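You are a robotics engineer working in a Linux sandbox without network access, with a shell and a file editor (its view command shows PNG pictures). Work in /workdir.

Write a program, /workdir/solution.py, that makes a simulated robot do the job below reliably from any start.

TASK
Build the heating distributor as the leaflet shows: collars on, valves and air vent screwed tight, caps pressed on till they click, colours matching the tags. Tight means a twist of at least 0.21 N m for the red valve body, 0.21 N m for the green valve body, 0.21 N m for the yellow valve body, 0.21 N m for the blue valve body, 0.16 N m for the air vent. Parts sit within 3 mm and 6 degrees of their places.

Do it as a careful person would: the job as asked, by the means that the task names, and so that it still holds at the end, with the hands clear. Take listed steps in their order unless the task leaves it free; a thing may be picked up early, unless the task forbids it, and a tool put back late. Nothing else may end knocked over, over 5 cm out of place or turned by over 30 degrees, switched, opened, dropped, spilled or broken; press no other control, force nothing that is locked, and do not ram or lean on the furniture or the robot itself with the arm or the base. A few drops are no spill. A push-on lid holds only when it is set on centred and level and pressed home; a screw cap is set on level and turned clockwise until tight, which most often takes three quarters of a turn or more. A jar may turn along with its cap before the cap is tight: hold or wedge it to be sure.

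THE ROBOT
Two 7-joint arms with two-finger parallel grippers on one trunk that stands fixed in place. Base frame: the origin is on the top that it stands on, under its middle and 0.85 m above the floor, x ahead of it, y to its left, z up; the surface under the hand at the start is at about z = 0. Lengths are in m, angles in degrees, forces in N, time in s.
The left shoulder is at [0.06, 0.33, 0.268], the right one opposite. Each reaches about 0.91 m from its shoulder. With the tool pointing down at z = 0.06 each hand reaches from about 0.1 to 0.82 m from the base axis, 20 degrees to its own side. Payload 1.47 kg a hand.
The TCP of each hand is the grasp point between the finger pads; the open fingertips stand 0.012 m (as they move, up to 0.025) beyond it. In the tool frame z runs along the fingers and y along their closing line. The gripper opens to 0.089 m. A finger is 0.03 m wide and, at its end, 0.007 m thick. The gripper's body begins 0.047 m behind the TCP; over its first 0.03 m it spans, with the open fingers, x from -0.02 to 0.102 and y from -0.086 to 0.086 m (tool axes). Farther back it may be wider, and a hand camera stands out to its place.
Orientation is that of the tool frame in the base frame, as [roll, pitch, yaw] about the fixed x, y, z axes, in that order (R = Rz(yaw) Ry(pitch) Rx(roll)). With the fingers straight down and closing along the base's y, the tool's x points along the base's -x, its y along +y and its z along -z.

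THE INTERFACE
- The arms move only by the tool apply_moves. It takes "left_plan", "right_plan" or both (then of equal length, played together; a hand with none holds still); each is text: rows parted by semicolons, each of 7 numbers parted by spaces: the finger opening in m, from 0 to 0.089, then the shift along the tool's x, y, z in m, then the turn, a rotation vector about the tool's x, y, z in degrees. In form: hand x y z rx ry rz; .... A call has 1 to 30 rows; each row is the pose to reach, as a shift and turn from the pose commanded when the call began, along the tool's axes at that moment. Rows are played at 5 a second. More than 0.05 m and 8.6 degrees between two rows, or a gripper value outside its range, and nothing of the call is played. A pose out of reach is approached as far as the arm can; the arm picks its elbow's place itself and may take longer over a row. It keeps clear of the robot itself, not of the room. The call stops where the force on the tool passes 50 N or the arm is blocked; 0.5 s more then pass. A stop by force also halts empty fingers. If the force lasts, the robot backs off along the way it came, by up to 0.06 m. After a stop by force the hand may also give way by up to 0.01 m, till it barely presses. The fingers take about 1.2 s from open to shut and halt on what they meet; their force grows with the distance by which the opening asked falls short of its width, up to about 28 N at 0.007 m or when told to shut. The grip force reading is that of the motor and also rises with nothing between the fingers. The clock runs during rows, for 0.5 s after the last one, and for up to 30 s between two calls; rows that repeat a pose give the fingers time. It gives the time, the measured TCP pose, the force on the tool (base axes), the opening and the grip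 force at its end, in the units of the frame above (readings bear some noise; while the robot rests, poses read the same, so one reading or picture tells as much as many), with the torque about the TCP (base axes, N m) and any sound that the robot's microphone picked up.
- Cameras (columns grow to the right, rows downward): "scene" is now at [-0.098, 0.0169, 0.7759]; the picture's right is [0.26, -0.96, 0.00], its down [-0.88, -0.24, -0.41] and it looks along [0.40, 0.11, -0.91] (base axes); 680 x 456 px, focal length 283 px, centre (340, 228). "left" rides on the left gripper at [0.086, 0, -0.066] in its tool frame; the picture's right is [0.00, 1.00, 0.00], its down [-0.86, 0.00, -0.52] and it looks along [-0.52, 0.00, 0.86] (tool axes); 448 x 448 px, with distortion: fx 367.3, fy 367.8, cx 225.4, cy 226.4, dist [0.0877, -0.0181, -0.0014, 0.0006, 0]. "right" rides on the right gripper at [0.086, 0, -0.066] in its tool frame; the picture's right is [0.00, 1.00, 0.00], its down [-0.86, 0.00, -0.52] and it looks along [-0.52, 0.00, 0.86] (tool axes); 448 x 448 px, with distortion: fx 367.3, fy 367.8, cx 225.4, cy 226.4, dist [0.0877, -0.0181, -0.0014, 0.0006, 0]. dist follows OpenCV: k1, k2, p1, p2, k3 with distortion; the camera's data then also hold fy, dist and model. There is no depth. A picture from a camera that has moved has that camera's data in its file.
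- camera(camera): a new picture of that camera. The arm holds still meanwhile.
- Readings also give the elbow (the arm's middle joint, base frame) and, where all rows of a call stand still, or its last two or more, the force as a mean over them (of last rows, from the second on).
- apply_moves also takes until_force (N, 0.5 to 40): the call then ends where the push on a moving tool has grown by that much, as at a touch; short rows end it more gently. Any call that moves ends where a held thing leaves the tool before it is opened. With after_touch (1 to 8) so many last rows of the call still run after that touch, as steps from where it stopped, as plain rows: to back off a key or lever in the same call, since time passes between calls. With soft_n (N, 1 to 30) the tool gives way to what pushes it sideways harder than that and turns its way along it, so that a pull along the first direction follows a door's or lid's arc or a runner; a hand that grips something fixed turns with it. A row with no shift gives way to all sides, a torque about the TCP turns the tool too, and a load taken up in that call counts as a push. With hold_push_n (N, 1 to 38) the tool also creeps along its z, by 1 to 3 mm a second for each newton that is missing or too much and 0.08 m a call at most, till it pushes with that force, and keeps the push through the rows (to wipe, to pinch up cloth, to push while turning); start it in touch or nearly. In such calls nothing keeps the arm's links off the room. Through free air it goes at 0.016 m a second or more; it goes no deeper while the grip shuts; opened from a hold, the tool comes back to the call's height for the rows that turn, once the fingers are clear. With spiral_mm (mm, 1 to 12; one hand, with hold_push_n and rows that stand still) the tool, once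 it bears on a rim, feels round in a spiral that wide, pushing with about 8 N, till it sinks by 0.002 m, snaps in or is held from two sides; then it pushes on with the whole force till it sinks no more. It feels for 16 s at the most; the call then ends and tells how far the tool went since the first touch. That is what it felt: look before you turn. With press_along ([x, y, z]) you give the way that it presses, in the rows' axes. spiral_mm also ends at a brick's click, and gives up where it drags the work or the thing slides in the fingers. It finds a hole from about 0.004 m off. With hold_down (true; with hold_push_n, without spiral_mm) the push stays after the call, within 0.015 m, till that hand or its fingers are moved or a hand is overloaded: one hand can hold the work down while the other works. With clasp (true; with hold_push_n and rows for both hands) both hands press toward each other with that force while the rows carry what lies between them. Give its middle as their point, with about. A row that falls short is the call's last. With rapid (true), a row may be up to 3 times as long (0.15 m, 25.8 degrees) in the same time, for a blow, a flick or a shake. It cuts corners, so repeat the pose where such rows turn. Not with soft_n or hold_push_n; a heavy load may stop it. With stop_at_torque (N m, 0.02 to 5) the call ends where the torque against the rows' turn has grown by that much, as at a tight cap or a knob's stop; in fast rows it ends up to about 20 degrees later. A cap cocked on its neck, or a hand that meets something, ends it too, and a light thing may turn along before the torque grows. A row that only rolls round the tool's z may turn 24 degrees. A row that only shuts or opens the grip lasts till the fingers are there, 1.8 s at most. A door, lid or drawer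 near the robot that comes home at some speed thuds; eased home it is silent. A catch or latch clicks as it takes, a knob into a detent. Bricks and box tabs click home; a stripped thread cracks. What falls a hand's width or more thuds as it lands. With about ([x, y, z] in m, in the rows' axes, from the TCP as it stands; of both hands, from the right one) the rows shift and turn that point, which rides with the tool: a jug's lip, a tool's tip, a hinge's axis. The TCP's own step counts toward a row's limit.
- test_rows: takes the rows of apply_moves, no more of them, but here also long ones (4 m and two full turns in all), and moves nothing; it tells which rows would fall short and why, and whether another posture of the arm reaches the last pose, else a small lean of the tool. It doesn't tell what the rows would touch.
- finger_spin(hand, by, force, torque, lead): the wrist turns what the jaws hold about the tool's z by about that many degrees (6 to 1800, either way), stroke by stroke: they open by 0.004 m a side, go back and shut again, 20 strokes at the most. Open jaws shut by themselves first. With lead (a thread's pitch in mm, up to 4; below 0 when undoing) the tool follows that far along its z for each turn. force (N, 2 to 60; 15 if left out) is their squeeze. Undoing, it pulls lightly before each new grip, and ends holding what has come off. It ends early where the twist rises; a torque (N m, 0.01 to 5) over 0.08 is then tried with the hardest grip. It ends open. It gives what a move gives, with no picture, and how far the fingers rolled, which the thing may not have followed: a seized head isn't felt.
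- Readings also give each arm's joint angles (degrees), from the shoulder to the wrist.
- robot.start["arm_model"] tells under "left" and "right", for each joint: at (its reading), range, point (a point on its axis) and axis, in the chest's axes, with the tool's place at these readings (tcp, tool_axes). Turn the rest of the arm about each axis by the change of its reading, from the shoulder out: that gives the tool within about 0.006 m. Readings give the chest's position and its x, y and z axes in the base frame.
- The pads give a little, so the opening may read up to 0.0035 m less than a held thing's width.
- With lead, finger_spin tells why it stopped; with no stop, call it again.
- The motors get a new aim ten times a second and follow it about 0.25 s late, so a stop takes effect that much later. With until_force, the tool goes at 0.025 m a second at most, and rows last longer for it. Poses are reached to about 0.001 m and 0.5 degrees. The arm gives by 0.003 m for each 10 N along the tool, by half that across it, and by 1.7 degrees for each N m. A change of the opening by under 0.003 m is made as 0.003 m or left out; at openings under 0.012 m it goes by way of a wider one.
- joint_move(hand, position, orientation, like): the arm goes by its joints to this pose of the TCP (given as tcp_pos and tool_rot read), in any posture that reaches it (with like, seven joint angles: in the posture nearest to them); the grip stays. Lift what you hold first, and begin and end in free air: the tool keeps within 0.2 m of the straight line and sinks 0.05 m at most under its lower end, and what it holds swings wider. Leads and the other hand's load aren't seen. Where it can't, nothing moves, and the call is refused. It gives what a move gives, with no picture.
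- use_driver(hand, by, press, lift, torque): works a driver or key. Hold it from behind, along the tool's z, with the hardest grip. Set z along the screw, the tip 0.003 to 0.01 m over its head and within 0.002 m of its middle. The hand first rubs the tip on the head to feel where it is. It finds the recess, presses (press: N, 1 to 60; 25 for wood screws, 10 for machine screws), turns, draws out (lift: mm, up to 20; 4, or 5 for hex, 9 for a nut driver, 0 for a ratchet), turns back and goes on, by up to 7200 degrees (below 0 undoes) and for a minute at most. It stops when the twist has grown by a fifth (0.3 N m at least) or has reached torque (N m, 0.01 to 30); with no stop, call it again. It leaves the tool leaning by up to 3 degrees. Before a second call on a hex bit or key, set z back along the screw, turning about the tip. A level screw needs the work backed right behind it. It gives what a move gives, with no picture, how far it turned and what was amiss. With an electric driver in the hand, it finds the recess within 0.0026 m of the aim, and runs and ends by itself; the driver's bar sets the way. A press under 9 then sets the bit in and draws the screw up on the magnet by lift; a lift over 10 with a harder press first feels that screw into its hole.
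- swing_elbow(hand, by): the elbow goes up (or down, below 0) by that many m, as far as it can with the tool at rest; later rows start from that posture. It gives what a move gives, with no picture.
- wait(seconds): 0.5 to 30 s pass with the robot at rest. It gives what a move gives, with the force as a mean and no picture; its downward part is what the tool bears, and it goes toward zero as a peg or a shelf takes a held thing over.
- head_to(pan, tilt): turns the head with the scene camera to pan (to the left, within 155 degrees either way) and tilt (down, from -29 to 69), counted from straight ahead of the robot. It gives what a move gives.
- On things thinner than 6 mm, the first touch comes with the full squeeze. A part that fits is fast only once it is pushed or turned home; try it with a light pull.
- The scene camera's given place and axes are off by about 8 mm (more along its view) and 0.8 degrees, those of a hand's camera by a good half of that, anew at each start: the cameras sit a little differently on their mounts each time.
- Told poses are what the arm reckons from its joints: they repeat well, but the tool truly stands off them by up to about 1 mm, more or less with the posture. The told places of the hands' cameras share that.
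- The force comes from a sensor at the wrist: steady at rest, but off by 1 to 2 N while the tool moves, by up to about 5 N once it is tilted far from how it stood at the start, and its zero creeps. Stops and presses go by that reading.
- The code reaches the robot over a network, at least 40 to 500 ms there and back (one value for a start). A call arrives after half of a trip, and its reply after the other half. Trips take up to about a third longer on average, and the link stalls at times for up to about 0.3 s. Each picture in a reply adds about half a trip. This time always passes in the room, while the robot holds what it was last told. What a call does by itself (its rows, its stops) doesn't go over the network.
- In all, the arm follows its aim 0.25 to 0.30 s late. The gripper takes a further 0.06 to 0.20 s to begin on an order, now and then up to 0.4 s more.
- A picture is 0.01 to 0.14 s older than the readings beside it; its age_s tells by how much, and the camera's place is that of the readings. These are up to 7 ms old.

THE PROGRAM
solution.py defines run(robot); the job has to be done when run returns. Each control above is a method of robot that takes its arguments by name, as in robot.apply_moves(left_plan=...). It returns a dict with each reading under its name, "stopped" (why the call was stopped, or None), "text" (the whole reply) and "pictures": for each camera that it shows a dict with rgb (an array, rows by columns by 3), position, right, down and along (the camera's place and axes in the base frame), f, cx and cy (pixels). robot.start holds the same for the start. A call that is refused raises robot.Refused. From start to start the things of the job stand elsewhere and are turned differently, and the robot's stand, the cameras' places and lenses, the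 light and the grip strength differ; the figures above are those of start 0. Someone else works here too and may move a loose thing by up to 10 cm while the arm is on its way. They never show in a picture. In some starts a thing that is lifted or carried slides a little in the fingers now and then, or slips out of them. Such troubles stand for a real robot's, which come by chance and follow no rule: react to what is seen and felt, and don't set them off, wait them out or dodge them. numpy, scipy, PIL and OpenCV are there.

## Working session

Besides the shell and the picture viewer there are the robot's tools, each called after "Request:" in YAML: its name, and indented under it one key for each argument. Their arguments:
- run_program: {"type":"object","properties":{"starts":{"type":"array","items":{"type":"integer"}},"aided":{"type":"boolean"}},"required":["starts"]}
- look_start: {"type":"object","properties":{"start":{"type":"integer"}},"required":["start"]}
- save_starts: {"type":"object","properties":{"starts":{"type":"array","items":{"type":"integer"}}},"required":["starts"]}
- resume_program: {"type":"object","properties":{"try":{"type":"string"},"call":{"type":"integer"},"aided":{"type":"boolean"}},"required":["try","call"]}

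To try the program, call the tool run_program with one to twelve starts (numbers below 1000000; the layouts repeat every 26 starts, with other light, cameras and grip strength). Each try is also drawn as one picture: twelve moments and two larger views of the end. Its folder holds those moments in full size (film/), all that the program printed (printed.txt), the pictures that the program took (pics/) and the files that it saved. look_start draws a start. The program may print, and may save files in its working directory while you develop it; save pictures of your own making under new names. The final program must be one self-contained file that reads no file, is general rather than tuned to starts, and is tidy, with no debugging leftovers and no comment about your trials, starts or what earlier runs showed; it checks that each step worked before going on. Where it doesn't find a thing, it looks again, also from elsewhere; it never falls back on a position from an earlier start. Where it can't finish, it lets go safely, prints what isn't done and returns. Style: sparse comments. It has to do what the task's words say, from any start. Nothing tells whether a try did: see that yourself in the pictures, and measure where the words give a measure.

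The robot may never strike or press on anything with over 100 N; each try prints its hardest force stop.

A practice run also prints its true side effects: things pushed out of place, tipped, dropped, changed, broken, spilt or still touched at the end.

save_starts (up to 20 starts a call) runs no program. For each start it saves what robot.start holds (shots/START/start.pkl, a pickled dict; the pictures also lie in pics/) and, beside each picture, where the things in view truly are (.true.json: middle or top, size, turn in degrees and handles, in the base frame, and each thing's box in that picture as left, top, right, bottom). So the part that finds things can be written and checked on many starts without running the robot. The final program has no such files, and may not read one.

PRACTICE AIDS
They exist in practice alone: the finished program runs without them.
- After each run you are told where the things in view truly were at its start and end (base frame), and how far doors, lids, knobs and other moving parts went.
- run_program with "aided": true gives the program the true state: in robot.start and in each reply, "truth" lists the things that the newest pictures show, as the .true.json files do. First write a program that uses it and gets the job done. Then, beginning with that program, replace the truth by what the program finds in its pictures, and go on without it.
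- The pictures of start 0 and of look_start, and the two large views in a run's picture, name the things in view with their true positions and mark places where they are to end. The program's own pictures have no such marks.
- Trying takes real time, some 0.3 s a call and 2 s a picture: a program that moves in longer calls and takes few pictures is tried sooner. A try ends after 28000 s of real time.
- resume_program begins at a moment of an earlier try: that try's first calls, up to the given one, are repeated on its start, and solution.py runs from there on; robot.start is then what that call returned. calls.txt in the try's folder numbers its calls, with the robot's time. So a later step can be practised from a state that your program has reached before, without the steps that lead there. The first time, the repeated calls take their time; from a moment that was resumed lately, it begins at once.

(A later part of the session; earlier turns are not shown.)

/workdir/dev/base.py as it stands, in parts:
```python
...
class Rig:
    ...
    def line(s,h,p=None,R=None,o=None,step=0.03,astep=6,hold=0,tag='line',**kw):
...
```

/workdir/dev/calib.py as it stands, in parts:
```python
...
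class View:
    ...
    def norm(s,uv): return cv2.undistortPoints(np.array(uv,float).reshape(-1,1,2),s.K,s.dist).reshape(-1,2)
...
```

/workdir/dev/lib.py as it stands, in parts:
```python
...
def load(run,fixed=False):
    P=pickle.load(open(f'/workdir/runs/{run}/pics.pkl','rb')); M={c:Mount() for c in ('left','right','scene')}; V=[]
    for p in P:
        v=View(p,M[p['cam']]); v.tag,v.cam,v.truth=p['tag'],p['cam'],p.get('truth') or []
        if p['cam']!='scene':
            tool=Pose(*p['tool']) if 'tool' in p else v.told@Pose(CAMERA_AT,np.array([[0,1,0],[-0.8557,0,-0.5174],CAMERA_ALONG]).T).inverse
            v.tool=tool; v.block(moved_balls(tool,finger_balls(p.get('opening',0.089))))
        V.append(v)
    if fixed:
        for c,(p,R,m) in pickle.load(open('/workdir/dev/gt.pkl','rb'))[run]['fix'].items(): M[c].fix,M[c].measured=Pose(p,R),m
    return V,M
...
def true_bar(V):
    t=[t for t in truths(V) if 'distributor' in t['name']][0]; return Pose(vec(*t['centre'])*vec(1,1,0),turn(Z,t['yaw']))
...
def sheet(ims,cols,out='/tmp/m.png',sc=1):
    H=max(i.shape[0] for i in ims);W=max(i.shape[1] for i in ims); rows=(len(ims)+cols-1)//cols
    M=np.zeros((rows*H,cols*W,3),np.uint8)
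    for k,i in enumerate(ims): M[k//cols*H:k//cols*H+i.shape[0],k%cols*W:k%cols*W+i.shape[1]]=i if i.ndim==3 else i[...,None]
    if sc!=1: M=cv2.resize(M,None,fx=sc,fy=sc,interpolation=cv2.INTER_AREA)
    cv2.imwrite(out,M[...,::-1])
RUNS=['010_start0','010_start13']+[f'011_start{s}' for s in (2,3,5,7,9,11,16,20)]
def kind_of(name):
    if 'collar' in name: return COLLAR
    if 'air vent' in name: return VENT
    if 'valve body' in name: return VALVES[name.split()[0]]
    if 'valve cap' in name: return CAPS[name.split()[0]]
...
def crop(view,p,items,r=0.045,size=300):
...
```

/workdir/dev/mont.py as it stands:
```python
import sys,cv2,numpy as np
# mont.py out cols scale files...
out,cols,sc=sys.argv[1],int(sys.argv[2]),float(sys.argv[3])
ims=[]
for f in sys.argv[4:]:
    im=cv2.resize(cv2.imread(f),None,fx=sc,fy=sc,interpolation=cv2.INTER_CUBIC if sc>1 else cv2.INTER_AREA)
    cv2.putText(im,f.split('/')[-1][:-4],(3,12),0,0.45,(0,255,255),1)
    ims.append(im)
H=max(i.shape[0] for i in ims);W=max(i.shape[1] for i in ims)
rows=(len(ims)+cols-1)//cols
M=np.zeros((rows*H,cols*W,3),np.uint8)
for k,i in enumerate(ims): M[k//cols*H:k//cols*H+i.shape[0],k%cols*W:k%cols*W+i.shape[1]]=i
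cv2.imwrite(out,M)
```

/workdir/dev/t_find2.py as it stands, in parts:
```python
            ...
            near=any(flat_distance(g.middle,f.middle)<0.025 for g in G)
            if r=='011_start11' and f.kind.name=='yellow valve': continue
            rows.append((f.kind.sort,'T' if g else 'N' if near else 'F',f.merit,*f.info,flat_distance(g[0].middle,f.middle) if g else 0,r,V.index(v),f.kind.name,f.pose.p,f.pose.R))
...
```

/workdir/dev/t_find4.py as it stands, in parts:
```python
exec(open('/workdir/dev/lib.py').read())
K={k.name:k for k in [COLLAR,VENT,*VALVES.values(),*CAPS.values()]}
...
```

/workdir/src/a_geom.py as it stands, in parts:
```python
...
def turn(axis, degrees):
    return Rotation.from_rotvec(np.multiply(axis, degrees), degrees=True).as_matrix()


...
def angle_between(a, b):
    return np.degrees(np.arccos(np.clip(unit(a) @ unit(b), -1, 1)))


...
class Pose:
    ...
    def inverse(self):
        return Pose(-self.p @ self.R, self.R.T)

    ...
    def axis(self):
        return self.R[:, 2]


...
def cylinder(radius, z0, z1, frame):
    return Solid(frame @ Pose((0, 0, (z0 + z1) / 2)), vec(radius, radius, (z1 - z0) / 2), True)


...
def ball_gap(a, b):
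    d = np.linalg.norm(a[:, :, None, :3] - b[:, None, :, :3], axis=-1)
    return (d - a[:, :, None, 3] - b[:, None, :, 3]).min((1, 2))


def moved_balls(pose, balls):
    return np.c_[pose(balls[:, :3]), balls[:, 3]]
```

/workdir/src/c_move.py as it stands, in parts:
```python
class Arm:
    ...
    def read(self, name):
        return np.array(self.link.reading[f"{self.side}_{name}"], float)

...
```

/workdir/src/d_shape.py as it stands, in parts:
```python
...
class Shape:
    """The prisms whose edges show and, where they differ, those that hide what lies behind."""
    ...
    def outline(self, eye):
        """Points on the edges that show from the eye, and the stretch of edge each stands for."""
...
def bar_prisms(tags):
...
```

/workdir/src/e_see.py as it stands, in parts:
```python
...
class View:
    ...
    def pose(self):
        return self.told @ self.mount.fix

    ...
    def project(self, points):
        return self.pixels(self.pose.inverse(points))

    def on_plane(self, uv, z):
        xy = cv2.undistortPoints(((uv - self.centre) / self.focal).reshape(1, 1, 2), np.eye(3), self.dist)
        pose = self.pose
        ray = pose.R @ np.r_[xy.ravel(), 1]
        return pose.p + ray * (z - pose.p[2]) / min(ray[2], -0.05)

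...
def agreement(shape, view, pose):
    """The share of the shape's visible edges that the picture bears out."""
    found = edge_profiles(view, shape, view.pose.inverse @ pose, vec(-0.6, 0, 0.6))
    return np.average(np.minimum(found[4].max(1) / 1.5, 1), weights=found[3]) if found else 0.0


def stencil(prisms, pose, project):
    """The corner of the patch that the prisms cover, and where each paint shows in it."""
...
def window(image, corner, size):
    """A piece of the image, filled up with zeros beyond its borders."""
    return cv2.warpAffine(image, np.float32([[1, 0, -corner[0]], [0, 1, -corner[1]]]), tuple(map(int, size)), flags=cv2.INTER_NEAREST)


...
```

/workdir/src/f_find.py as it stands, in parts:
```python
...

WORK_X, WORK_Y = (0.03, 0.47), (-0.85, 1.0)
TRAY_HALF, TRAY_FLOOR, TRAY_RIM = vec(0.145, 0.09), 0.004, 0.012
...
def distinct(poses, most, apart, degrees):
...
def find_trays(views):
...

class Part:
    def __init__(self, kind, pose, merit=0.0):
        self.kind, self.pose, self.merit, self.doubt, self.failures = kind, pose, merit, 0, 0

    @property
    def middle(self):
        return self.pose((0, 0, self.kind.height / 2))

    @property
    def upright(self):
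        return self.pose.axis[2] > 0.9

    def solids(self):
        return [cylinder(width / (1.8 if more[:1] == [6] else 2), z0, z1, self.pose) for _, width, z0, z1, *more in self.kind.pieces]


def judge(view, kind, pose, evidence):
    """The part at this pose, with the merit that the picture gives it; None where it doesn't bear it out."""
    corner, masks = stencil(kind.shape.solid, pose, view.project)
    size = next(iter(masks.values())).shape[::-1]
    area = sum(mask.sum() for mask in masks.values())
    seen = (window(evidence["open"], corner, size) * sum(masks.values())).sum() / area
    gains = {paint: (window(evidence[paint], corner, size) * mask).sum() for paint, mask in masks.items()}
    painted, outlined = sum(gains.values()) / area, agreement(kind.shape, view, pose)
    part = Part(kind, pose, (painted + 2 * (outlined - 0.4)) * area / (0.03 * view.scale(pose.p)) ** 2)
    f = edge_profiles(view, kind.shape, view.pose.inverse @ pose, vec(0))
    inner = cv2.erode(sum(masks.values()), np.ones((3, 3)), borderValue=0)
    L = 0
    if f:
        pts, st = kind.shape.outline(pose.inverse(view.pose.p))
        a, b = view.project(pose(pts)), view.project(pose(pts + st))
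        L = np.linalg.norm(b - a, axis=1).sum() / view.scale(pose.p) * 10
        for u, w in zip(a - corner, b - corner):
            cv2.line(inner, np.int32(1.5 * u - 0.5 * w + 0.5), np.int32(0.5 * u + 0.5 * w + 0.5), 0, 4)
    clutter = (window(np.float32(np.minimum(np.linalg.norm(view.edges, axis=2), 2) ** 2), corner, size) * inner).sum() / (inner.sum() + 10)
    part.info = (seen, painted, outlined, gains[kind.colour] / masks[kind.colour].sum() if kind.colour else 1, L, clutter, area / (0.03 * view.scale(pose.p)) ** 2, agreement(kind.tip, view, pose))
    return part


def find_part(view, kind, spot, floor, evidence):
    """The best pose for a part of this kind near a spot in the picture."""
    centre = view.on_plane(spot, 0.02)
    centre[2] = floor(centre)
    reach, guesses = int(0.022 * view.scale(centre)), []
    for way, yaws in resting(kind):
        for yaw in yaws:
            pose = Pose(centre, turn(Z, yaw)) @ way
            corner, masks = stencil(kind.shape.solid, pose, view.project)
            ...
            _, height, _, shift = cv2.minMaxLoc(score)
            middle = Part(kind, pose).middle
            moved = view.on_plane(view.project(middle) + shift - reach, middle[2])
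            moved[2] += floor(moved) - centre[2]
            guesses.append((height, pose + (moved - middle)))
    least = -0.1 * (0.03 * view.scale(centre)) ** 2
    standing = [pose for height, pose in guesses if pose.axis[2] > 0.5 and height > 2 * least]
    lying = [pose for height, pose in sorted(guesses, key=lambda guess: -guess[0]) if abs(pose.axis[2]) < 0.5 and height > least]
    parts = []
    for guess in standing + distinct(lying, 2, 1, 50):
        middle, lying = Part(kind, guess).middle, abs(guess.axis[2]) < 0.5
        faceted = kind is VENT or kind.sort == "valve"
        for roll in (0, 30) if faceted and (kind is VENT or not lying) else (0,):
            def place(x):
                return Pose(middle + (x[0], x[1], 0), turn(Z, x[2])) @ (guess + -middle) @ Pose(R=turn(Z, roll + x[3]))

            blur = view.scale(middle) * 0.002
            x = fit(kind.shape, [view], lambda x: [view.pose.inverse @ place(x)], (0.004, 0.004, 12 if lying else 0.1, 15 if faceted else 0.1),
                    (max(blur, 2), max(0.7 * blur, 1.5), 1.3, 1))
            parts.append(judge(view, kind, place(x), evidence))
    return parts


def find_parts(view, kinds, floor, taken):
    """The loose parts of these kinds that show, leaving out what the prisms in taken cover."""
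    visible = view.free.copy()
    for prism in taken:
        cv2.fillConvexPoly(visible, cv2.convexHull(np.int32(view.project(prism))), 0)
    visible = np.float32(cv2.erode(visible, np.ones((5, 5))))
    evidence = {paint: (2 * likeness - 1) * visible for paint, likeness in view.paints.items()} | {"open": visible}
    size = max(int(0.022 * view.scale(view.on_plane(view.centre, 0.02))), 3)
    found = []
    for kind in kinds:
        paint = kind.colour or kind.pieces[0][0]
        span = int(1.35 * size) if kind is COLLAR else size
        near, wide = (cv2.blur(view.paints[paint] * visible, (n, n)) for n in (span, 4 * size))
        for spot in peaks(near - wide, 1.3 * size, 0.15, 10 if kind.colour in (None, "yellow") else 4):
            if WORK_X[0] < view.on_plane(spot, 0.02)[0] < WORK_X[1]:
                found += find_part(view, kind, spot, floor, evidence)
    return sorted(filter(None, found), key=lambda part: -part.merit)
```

View /tmp/m.png

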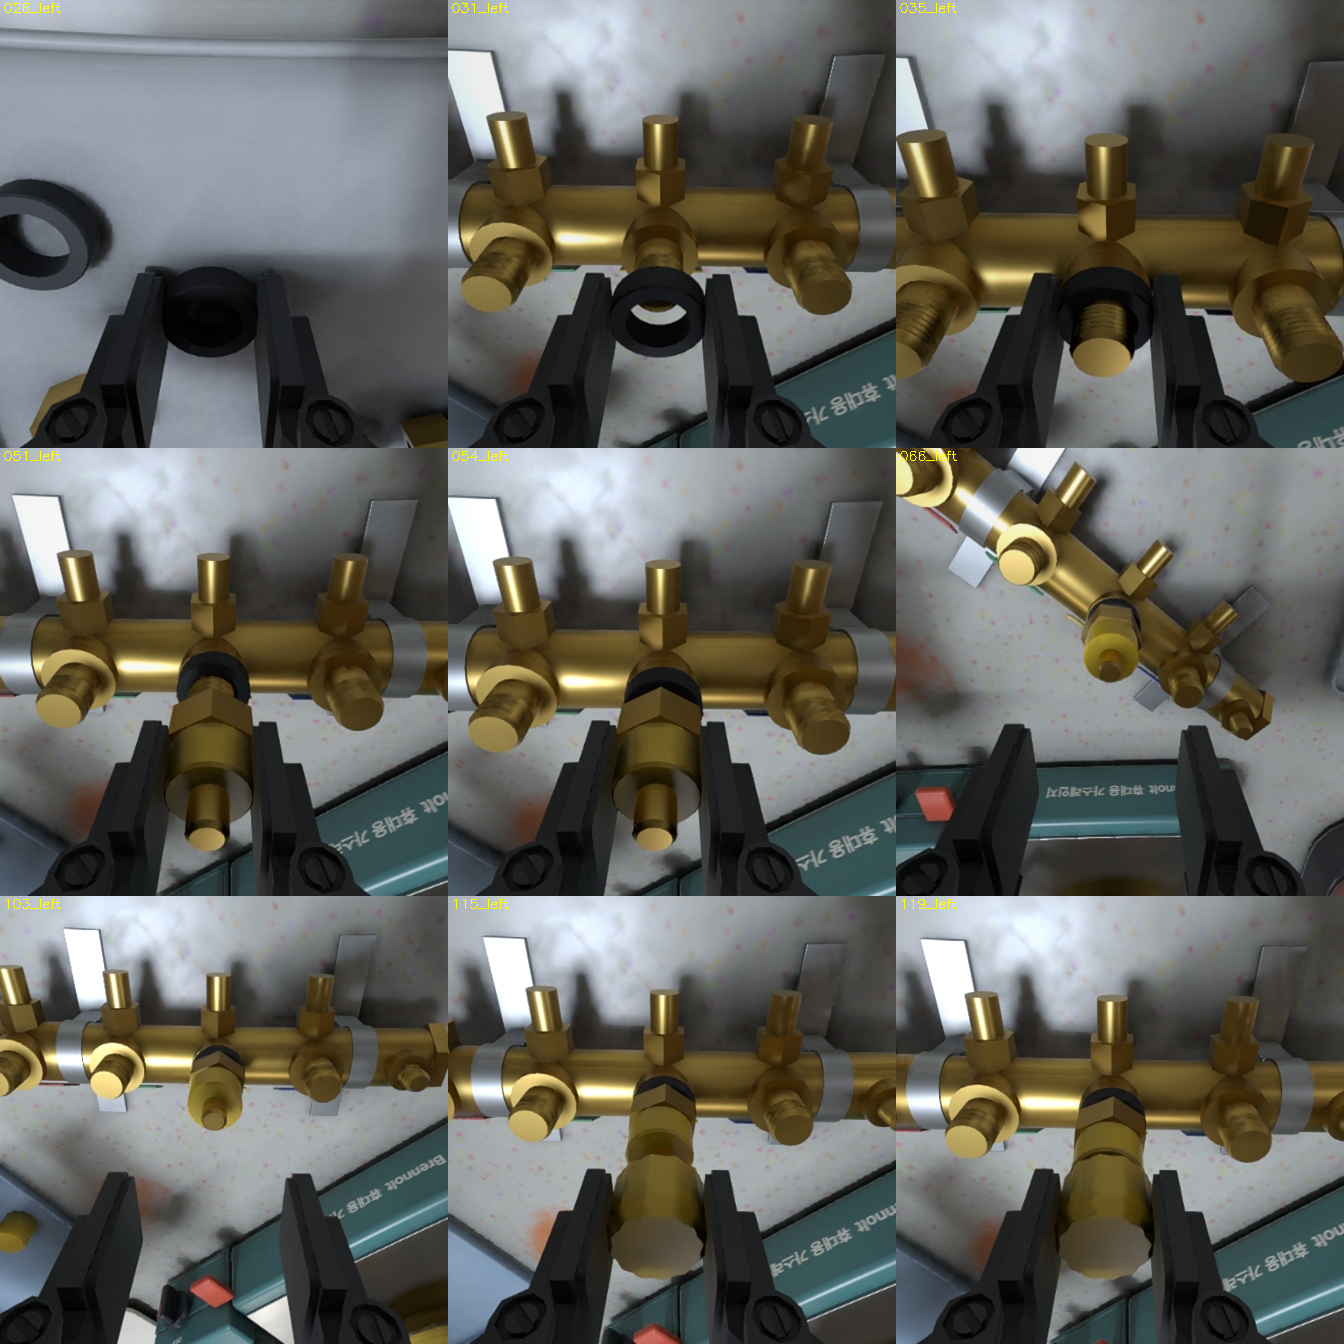

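```bash
cd /workdir && python3 - <<'E'
import re
s=open('src/f_find.py').read()
i=s.index('class Part:')
s=s[:i]+'''class Part:
    def __init__(self, kind, pose, merit=0.0):
        self.kind, self.pose, self.merit, self.doubt, self.failures = kind, pose, merit, 0, 0

    @property
    def middle(self):
        return self.pose((0, 0, self.kind.height / 2))

    @property
    def upright(self):
        return self.pose.axis[2] > 0.9

    def balls(self, radius):
        end = min(0.013, self.kind.height / 2)
        return moved_balls(self.pose, np.array([(0, 0, z, radius) for z in np.linspace(end, self.kind.height - end, 3)]))

    def solids(self):
        return [cylinder(width / (1.8 if more[:1] == [6] else 2), z0, z1, self.pose) for _, width, z0, z1, *more in self.kind.pieces]

    def overlaps(self, other):
        return ball_gap(self.balls(0.011)[None], other.balls(0.011)[None])[0] < 0


def share(layer, corner, mask):
    return (window(layer, corner, mask.shape[::-1]) * mask).sum() / (mask.sum() + 1)


def judge(view, kind, pose, evidence):
    """How well the picture bears out a part at this pose; above zero it is believed."""
    corner, masks = stencil(kind.shape.solid, pose, view.project)
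    whole = sum(masks.values())
    if share(evidence["open"], corner, whole) < 0.85:
        return -1
    paints = {paint: share(evidence[paint], corner, mask) for paint, mask in masks.items()}
    merit = (agreement(kind.shape, view, pose) + 0.8 * agreement(kind.tip, view, pose)
             + 0.3 * sum(paints[paint] * masks[paint].sum() for paint in masks) / whole.sum())
    if kind.colour:
        merit += 0.3 * min(paints[kind.colour], 0.5)
    if kind.sort == "cap":
        plain = cv2.erode(whole, np.ones((3, 3)), borderValue=0)
        points, steps = kind.shape.outline(pose.inverse(view.pose.p))
        for a, b in zip(*(view.project(pose(points + k * steps)) - corner for k in (-0.5, 0.5))):
            cv2.line(plain, np.int32(a + 0.5), np.int32(b + 0.5), 0, 4)
        merit -= share(np.minimum(np.linalg.norm(view.edges, axis=2), 2) ** 2, corner, plain)
    return merit - {"collar": 1.15, "air vent": 1.1, "valve": 1.15, "cap": 1.7}[kind.sort]


'''+s[s.index('def find_part(view'):]
s=s.replace("parts.append(judge(view, kind, place(x), evidence))","parts.append(Part(kind, place(x), judge(view, kind, place(x), evidence)))")
s=s.replace("    return sorted(filter(None, found), key=lambda part: -part.merit)","""    parts = []
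    for part in sorted(found, key=lambda part: -part.merit):
        if part.merit > 0 and not any(part.overlaps(other) for other in parts):
            parts.append(part)
    return parts""")
open('src/f_find.py','w').write(s)
E
cat > dev/t_find5.py <<'E'
exec(open('/workdir/dev/lib.py').read())
GT=pickle.load(open('/workdir/dev/gt.pkl','rb')); S=Shape(bar_prisms(COLOURS)); KINDS=[COLLAR,VENT,*VALVES.values(),*CAPS.values()]; K={k.name:k for k in KINDS}
rows=[]; ims=[]
for r in RUNS[int(sys.argv[1])::2]:
    V,M=load(r,True); sw=[v for v in V if v.tag=='sweep']; b=true_bar(V); trays=[p for q,p in find_trays(sw)[:2]]
    floor=lambda p: TRAY_FLOOR if any((np.abs(t.inverse(p)[:2])<TRAY_HALF).all() for t in trays) else 0
    G=[Part(K[n],Pose(p,R)) for n,p,R,s in GT[r]['parts']]; t0=time.time()
    ymin=min(t.p[1] for t in trays)-0.155
    for v in V:
        if v.cam=='scene' or not v.mount.measured: continue
        F=find_parts(v,KINDS,floor,[b(p.corners) for p in S.solid]); F=[f for f in F if f.middle[1]>ymin]
        same=lambda f,g:g.kind is f.kind and np.linalg.norm(g.middle-f.middle)<0.006 and angle_between(g.pose.axis,f.pose.axis)<15
        for f in F:
            if r=='011_start11' and f.kind.name=='yellow valve': continue
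            ok=any(same(f,g) for g in G); rows.append((f.kind.sort,ok,f.merit))
            if not ok: print('FALSE',r,V.index(v),f.kind.name,f.middle.round(3),round(f.merit,2)); ims.append(crop(v,f.middle,[(f.kind.shape,f.pose)],size=200))
        for g in G:
            c,m=stencil(g.kind.shape.solid,g.pose,v.project) if np.abs(v.project(g.middle)-224).max()<230 else (None,None)
            if m is None or v.pose.inverse(g.middle)[2]>0.52 or (r=='011_start11' and g.kind.name=='yellow valve'): continue
            if share(np.float32(v.free),c,sum(m.values()))>0.97 and not any(same(f,g) for f in F):
                print('MISS',r,V.index(v),g.kind.name); ims.append(crop(v,g.middle,[],size=200))
for s in ('collar','valve','cap','air vent'):
    m=np.array([x[2] for x in rows if x[0]==s and x[1]]); print(s,len(m),np.percentile(m,(0,10,50,100)).round(2))
if ims: sheet(ims,6,f'/tmp/m{sys.argv[1]}.png')
E
export OMP_NUM_THREADS=1 OPENBLAS_NUM_THREADS=1; (python3 dev/t_find5.py 0 > /tmp/o0 2>&1 &  python3 dev/t_find5.py 1 > /tmp/o1 2>&1; wait); cat /tmp/o0 /tmp/o1
```

```text
MISS 011_start2 5 red cap
MISS 011_start5 1 green cap
FALSE 011_start9 0 air vent [ 0.458 -0.186  0.015] 0.01
FALSE 011_start16 6 air vent [ 0.254 -0.138  0.019] 0.39
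MISS 011_start16 6 air vent
collar 37 [0.04 0.18 0.51 0.72]
valve 23 [0.12 0.27 0.48 0.74]
cap 24 [0.2  0.28 0.37 0.49]
air vent 5 [0.3  0.3  0.31 0.68]
MISS 011_start7 2 collar
MISS 011_start7 2 yellow valve
collar 34 [0.18 0.3  0.43 0.68]
valve 21 [0.21 0.26 0.4  0.69]
cap 26 [0.2  0.29 0.45 0.52]
air vent 7 [0.04 0.06 0.31 0.67]
```

```bash
cd /workdir && python3 dev/mont.py /tmp/m.png 1 1 /tmp/m0.png /tmp/m1.png
```

```text
(no output)
```

View /tmp/m.png

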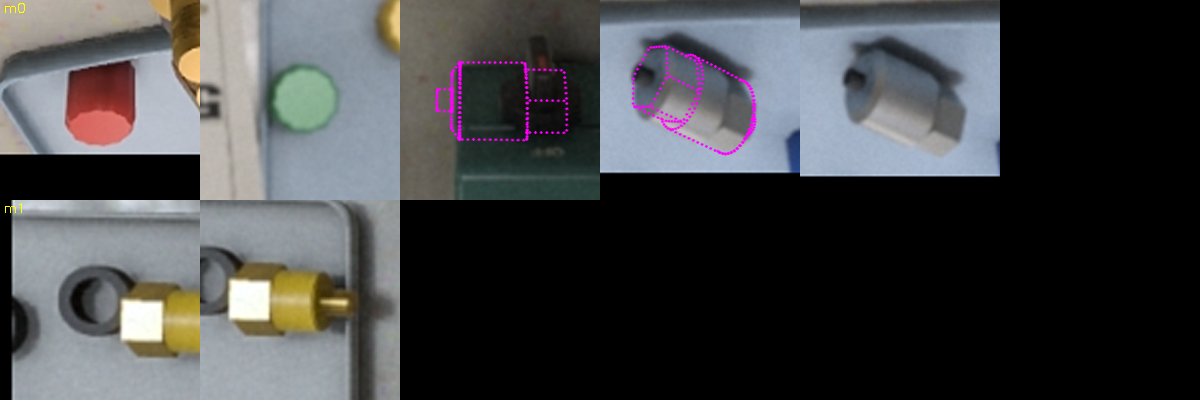

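```bash
cd /workdir && python3 - <<'E'
s=open('src/f_find.py').read()
s=s.replace("WORK_X, WORK_Y = (0.03, 0.47)","WORK_X, WORK_Y = (0.03, 0.44)")
s=s.replace("""    parts = []
    for guess in standing + distinct(lying, 2, 1, 50):
""","""    end_for_end = Pose((0, 0, kind.height), turn(Y, 180))
    lying = distinct(lying[:1] + [pose @ end_for_end for pose in lying[:1]] + lying, 3, 1, 40)
    parts = []
    for guess in standing + lying:
""")
open('src/f_find.py','w').write(s)
E
cat > /tmp/a.py <<'E'
exec(open('/workdir/dev/lib.py').read())
GT=pickle.load(open('/workdir/dev/gt.pkl','rb')); S=Shape(bar_prisms(COLOURS)); KINDS=[COLLAR,VENT,*VALVES.values(),*CAPS.values()]; K={k.name:k for k in KINDS}
_fp=find_part
def find_part(view,kind,spot,floor,ev):
    r=_fp(view,kind,spot,floor,ev)
    print('  spot',view.on_plane(spot,0.02).round(3),[(p.middle.round(3).tolist(),p.pose.axis.round(1).tolist(),round(p.merit,2),round(agreement(kind.shape,view,p.pose),2),round(agreement(kind.tip,view,p.pose),2)) for p in r if p.merit>-0.6]); return r
for r,i,n in (('011_start5',1,'green cap'),('011_start7',2,'yellow valve'),('011_start16',6,'air vent'),('011_start2',5,'red cap')):
    V,M=load(r,True); print(r,n,[(Part(K[m],Pose(p,R)).middle.round(3)) for m,p,R,s in GT[r]['parts'] if m==n])
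    find_parts(V[i],[K[n]],lambda p:0.004,[])
E
python3 /tmp/a.py
```

```text
011_start5 green cap [array([ 0.265, -0.442,  0.017])]
  spot [ 0.266 -0.445  0.02 ] [([0.264, -0.44, 0.017], [0.0, 0.0, 1.0], np.float64(-0.02), np.float64(0.92), np.float64(0.92))]
  spot [ 0.243 -0.672  0.02 ] []
011_start7 yellow valve [array([0.25 , 0.525, 0.018])]
  spot [0.249 0.525 0.02 ] [([0.251, 0.526, 0.028], [0.0, 0.0, 1.0], np.float64(-0.41), np.float64(0.39), np.float64(0.05)), ([0.251, 0.526, 0.028], [0.0, 0.0, 1.0], np.float64(-0.4), np.float64(0.41), np.float64(0.05)), ([0.251, 0.525, 0.018], [0.0, 1.0, 0.0], np.float64(-0.05), np.float64(0.64), np.float64(0.23)), ([0.251, 0.529, 0.018], [0.1, -1.0, -0.0], np.float64(-0.3), np.float64(0.47), np.float64(0.22)), ([0.25, 0.521, 0.018], [-0.5, -0.9, 0.0], np.float64(-0.51), np.float64(0.24), np.float64(0.3))]
  spot [0.074 0.644 0.02 ] [([0.085, 0.655, 0.028], [0.0, 0.0, 1.0], np.float64(-0.53), np.float64(0.11), np.float64(0.09)), ([0.085, 0.656, 0.028], [0.0, 0.0, 1.0], np.float64(-0.53), np.float64(0.11), np.float64(0.1)), ([0.092, 0.647, 0.018], [1.0, 0.0, 0.0], np.float64(-0.37), np.float64(0.33), np.float64(0.06)), ([0.092, 0.647, 0.018], [-1.0, -0.0, -0.0], np.float64(-0.53), np.float64(0.17), np.float64(0.02)), ([0.089, 0.647, 0.018], [-0.9, -0.3, 0.0], np.float64(-0.29), np.float64(0.16), np.float64(0.34))]
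  spot [0.075 0.919 0.02 ] [([0.093, 0.901, 0.028], [0.0, 0.0, 1.0], np.float64(-0.55), np.float64(0.09), np.float64(0.1)), ([0.093, 0.901, 0.028], [0.0, 0.0, 1.0], np.float64(-0.54), np.float64(0.1), np.float64(0.1)), ([0.086, 0.899, 0.018], [0.4, -0.9, 0.0], np.float64(-0.46), np.float64(0.16), np.float64(0.13)), ([0.088, 0.9, 0.018], [-0.2, 1.0, -0.0], np.float64(-0.48), np.float64(0.15), np.float64(0.11)), ([0.092, 0.9, 0.018], [-0.7, 0.7, 0.0], np.float64(-0.55), np.float64(0.11), np.float64(0.07))]
  spot [0.075 0.67  0.02 ] [([0.086, 0.648, 0.028], [0.0, 0.0, 1.0], np.float64(-0.52), np.float64(0.18), np.float64(0.03)), ([0.085, 0.648, 0.028], [0.0, 0.0, 1.0], np.float64(-0.52), np.float64(0.18), np.float64(0.04)), ([0.092, 0.647, 0.018], [1.0, 0.0, 0.0], np.float64(-0.37), np.float64(0.33), np.float64(0.05)), ([0.094, 0.647, 0.018], [-1.0, -0.0, -0.0], np.float64(-0.56), np.float64(0.16), np.float64(0.0)), ([0.087, 0.649, 0.018], [-0.8, -0.5, 0.0], np.float64(-0.21), np.float64(0.13), np.float64(0.47))]
  spot [0.1   0.644 0.02 ] [([0.085, 0.658, 0.028], [0.0, 0.0, 1.0], np.float64(-0.53), np.float64(0.12), np.float64(0.09)), ([0.084, 0.658, 0.028], [0.0, 0.0, 1.0], np.float64(-0.51), np.float64(0.12), np.float64(0.1)), ([0.092, 0.647, 0.018], [1.0, 0.0, 0.0], np.float64(-0.36), np.float64(0.33), np.float64(0.06)), ([0.092, 0.647, 0.018], [-1.0, -0.0, -0.0], np.float64(-0.51), np.float64(0.18), np.float64(0.04)), ([0.091, 0.66, 0.018], [0.7, 0.7, 0.0], np.float64(-0.55), np.float64(0.11), np.float64(0.08))]
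  spot [0.075 0.806 0.02 ] [([0.086, 0.801, 0.028], [0.0, 0.0, 1.0], np.float64(-0.56), np.float64(0.11), np.float64(0.08)), ([0.086, 0.801, 0.028], [0.0, 0.0, 1.0], np.float64(-0.56), np.float64(0.1), np.float64(0.08)), ([0.09, 0.797, 0.018], [0.6, -0.8, 0.0], np.float64(-0.58), np.float64(0.1), np.float64(0.07)), ([0.091, 0.797, 0.018], [-0.5, 0.9, -0.0], np.float64(-0.57), np.float64(0.09), np.float64(0.09)), ([0.092, 0.801, 0.018], [1.0, -0.3, 0.0], np.float64(-0.47), np.float64(0.17), np.float64(0.14))]
  spot [0.074 0.863 0.02 ] [([0.094, 0.88, 0.028], [0.0, 0.0, 1.0], np.float64(-0.54), np.float64(0.09), np.float64(0.1)), ([0.094, 0.88, 0.028], [0.0, 0.0, 1.0], np.float64(-0.53), np.float64(0.1), np.float64(0.11)), ([0.092, 0.883, 0.018], [0.7, -0.7, 0.0], np.float64(-0.54), np.float64(0.12), np.float64(0.08)), ([0.094, 0.883, 0.018], [-0.7, 0.7, -0.0], np.float64(-0.58), np.float64(0.1), np.float64(0.05)), ([0.094, 0.883, 0.018], [-0.7, 0.7, 0.0], np.float64(-0.58), np.float64(0.1), np.float64(0.05))]
  spot [0.295 0.642 0.02 ] [([0.304, 0.65, 0.028], [0.0, 0.0, 1.0], np.float64(-0.53), np.float64(0.14), np.float64(0.1)), ([0.304, 0.65, 0.028], [0.0, 0.0, 1.0], np.float64(-0.54), np.float64(0.13), np.float64(0.1)), ([0.274, 0.647, 0.018], [1.0, -0.3, 0.0], np.float64(-0.52), np.float64(0.13), np.float64(0.12)), ([0.274, 0.647, 0.018], [-1.0, 0.2, -0.0], np.float64(-0.54), np.float64(0.16), np.float64(0.08)), ([0.276, 0.647, 0.018], [-1.0, -0.0, 0.0], np.float64(-0.45), np.float64(0.2), np.float64(0.11))]
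011_start16 air vent [array([ 0.25 , -0.135,  0.019])]
  spot [ 0.253 -0.127  0.02 ] [([0.253, -0.097, 0.032], [0.0, 0.0, 1.0], np.float64(-0.53), np.float64(0.27), np.float64(0.16)), ([0.253, -0.098, 0.032], [0.0, 0.0, 1.0], np.float64(-0.58), np.float64(0.24), np.float64(0.14)), ([0.249, -0.134, 0.019], [-0.7, 0.7, 0.0], np.float64(0.24), np.float64(0.65), np.float64(0.53)), ([0.249, -0.135, 0.019], [-0.7, 0.7, 0.0], np.float64(0.22), np.float64(0.61), np.float64(0.55)), ([0.254, -0.137, 0.019], [0.7, -0.7, -0.0], np.float64(0.38), np.float64(0.52), np.float64(0.86)), ([0.254, -0.137, 0.019], [0.7, -0.7, -0.0], np.float64(0.39), np.float64(0.52), np.float64(0.88)), ([0.254, -0.138, 0.019], [0.8, -0.7, 0.0], np.float64(0.37), np.float64(0.52), np.float64(0.85)), ([0.254, -0.138, 0.019], [0.7, -0.7, 0.0], np.float64(0.39), np.float64(0.52), np.float64(0.88))]
  spot [0.253 0.015 0.02 ] []
  spot [0.332 0.016 0.02 ] [([0.327, 0.035, 0.019], [-0.0, 1.0, 0.0], np.float64(-0.59), np.float64(0.28), np.float64(0.22)), ([0.327, 0.035, 0.019], [-0.0, 1.0, 0.0], np.float64(-0.59), np.float64(0.29), np.float64(0.22)), ([0.327, 0.031, 0.019], [-0.1, -1.0, 0.0], np.float64(-0.26), np.float64(0.38), np.float64(0.51)), ([0.326, 0.032, 0.019], [-0.0, -1.0, 0.0], np.float64(-0.14), np.float64(0.34), np.float64(0.72))]
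  spot [0.121 0.076 0.02 ] []
  spot [0.172 0.137 0.02 ] [([0.19, 0.119, 0.019], [0.9, -0.4, 0.0], np.float64(-0.6), np.float64(0.23), np.float64(0.18)), ([0.19, 0.12, 0.019], [0.9, -0.4, 0.0], np.float64(-0.6), np.float64(0.23), np.float64(0.18))]
  spot [0.226 0.114 0.02 ] [([0.246, 0.113, 0.019], [-1.0, 0.2, 0.0], np.float64(-0.44), np.float64(0.2), np.float64(0.28)), ([0.246, 0.113, 0.019], [-1.0, 0.2, 0.0], np.float64(-0.49), np.float64(0.2), np.float64(0.22)), ([0.247, 0.113, 0.019], [1.0, -0.0, 0.0], np.float64(-0.58), np.float64(0.18), np.float64(0.14))]
  spot [0.324 0.09  0.02 ] [([0.308, 0.093, 0.019], [1.0, -0.2, 0.0], np.float64(-0.46), np.float64(0.29), np.float64(0.18)), ([0.308, 0.093, 0.019], [0.9, -0.3, 0.0], np.float64(-0.59), np.float64(0.26), np.float64(0.03)), ([0.3, 0.096, 0.019], [-1.0, 0.2, -0.0], np.float64(-0.59), np.float64(0.25), np.float64(0.06)), ([0.3, 0.096, 0.019], [-1.0, 0.2, 0.0], np.float64(-0.59), np.float64(0.25), np.float64(0.06))]
  spot [0.253 0.123 0.02 ] [([0.253, 0.12, 0.032], [0.0, 0.0, 1.0], np.float64(-0.52), np.float64(0.21), np.float64(0.19)), ([0.253, 0.12, 0.032], [0.0, 0.0, 1.0], np.float64(-0.52), np.float64(0.21), np.float64(0.19)), ([0.265, 0.103, 0.019], [0.9, -0.3, 0.0], np.float64(-0.43), np.float64(0.25), np.float64(0.25)), ([0.267, 0.105, 0.019], [0.9, -0.4, 0.0], np.float64(-0.48), np.float64(0.17), np.float64(0.25)), ([0.264, 0.104, 0.019], [-0.9, 0.5, -0.0], np.float64(-0.58), np.float64(0.14), np.float64(0.2)), ([0.249, 0.112, 0.019], [-1.0, 0.2, 0.0], np.float64(-0.43), np.float64(0.2), np.float64(0.28)), ([0.249, 0.112, 0.019], [-1.0, 0.2, 0.0], np.float64(-0.51), np.float64(0.18), np.float64(0.21))]
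  spot [0.273 0.11  0.02 ] [([0.254, 0.12, 0.032], [0.0, 0.0, 1.0], np.float64(-0.52), np.float64(0.21), np.float64(0.19)), ([0.254, 0.12, 0.032], [0.0, 0.0, 1.0], np.float64(-0.53), np.float64(0.21), np.float64(0.18)), ([0.261, 0.107, 0.019], [0.9, -0.5, 0.0], np.float64(-0.55), np.float64(0.15), np.float64(0.17)), ([0.252, 0.11, 0.019], [-1.0, 0.3, 0.0], np.float64(-0.59), np.float64(0.18), np.float64(0.11))]
  spot [0.181 0.038 0.02 ] []
011_start2 red cap [array([ 0.224, -0.371,  0.016])]
  spot [ 0.225 -0.368  0.02 ] [([0.223, -0.368, 0.019], [-0.9, 0.4, 0.0], np.float64(-0.39), np.float64(0.7), np.float64(0.7)), ([0.223, -0.369, 0.019], [0.9, -0.4, -0.0], np.float64(-0.52), np.float64(0.64), np.float64(0.64))]
  spot [ 0.271 -0.065  0.02 ] []
  spot [ 0.268 -0.089  0.02 ] []
```

```bash
cd /workdir && python3 - <<'E'
s=open('src/f_find.py').read()
a=s.index("    paints = {paint: share(");b=s.index('    if kind.sort == "cap":\n        plain')
s=s[:a]+'''    paints = {paint: share(evidence[paint], corner, mask) for paint, mask in masks.items()}
    merit = agreement(kind.shape, view, pose) + 0.6 * agreement(kind.tip, view, pose) + 0.4 * np.mean(list(paints.values()))
    if kind.colour:
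        merit += 0.6 * min(paints[kind.colour], 0)
'''+s[b:]
s=s.replace('{"collar": 1.15, "air vent": 1.1, "valve": 1.15, "cap": 1.7}','{"collar": 1.1, "air vent": 0.95, "valve": 0.9, "cap": 1.35}')
s=s.replace("if part.merit > 0 and not","if part.merit > -0.12 and not")
open('src/f_find.py','w').write(s)
E
export OMP_NUM_THREADS=1 OPENBLAS_NUM_THREADS=1; (python3 dev/t_find5.py 0 > /tmp/o0 2>&1 &  python3 dev/t_find5.py 1 > /tmp/o1 2>&1; wait); cat /tmp/o0 /tmp/o1
```

```text
MISS 011_start2 5 red cap
FALSE 011_start2 11 yellow valve [0.264 0.075 0.018] 0.06
FALSE 011_start5 2 yellow valve [0.072 0.906 0.014] -0.1
FALSE 011_start5 13 air vent [0.246 0.274 0.019] 0.07
FALSE 011_start16 4 air vent [ 0.252 -0.127  0.019] 0.07
collar 37 [-0.    0.18  0.5   0.69]
valve 23 [0.22 0.34 0.52 0.74]
cap 25 [0.09 0.33 0.47 0.58]
air vent 6 [0.2  0.26 0.38 0.58]
FALSE 011_start3 2 air vent [0.282 0.542 0.019] -0.05
FALSE 011_start3 7 red valve [ 0.348 -0.179  0.027] -0.11
FALSE 011_start3 15 air vent [0.417 0.017 0.015] -0.07
FALSE 011_start7 2 yellow valve [0.087 0.646 0.014] -0.05
collar 35 [-0.02  0.32  0.45  0.64]
valve 22 [0.08 0.31 0.45 0.59]
cap 26 [0.3  0.39 0.54 0.61]
air vent 7 [0.22 0.25 0.34 0.64]
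```

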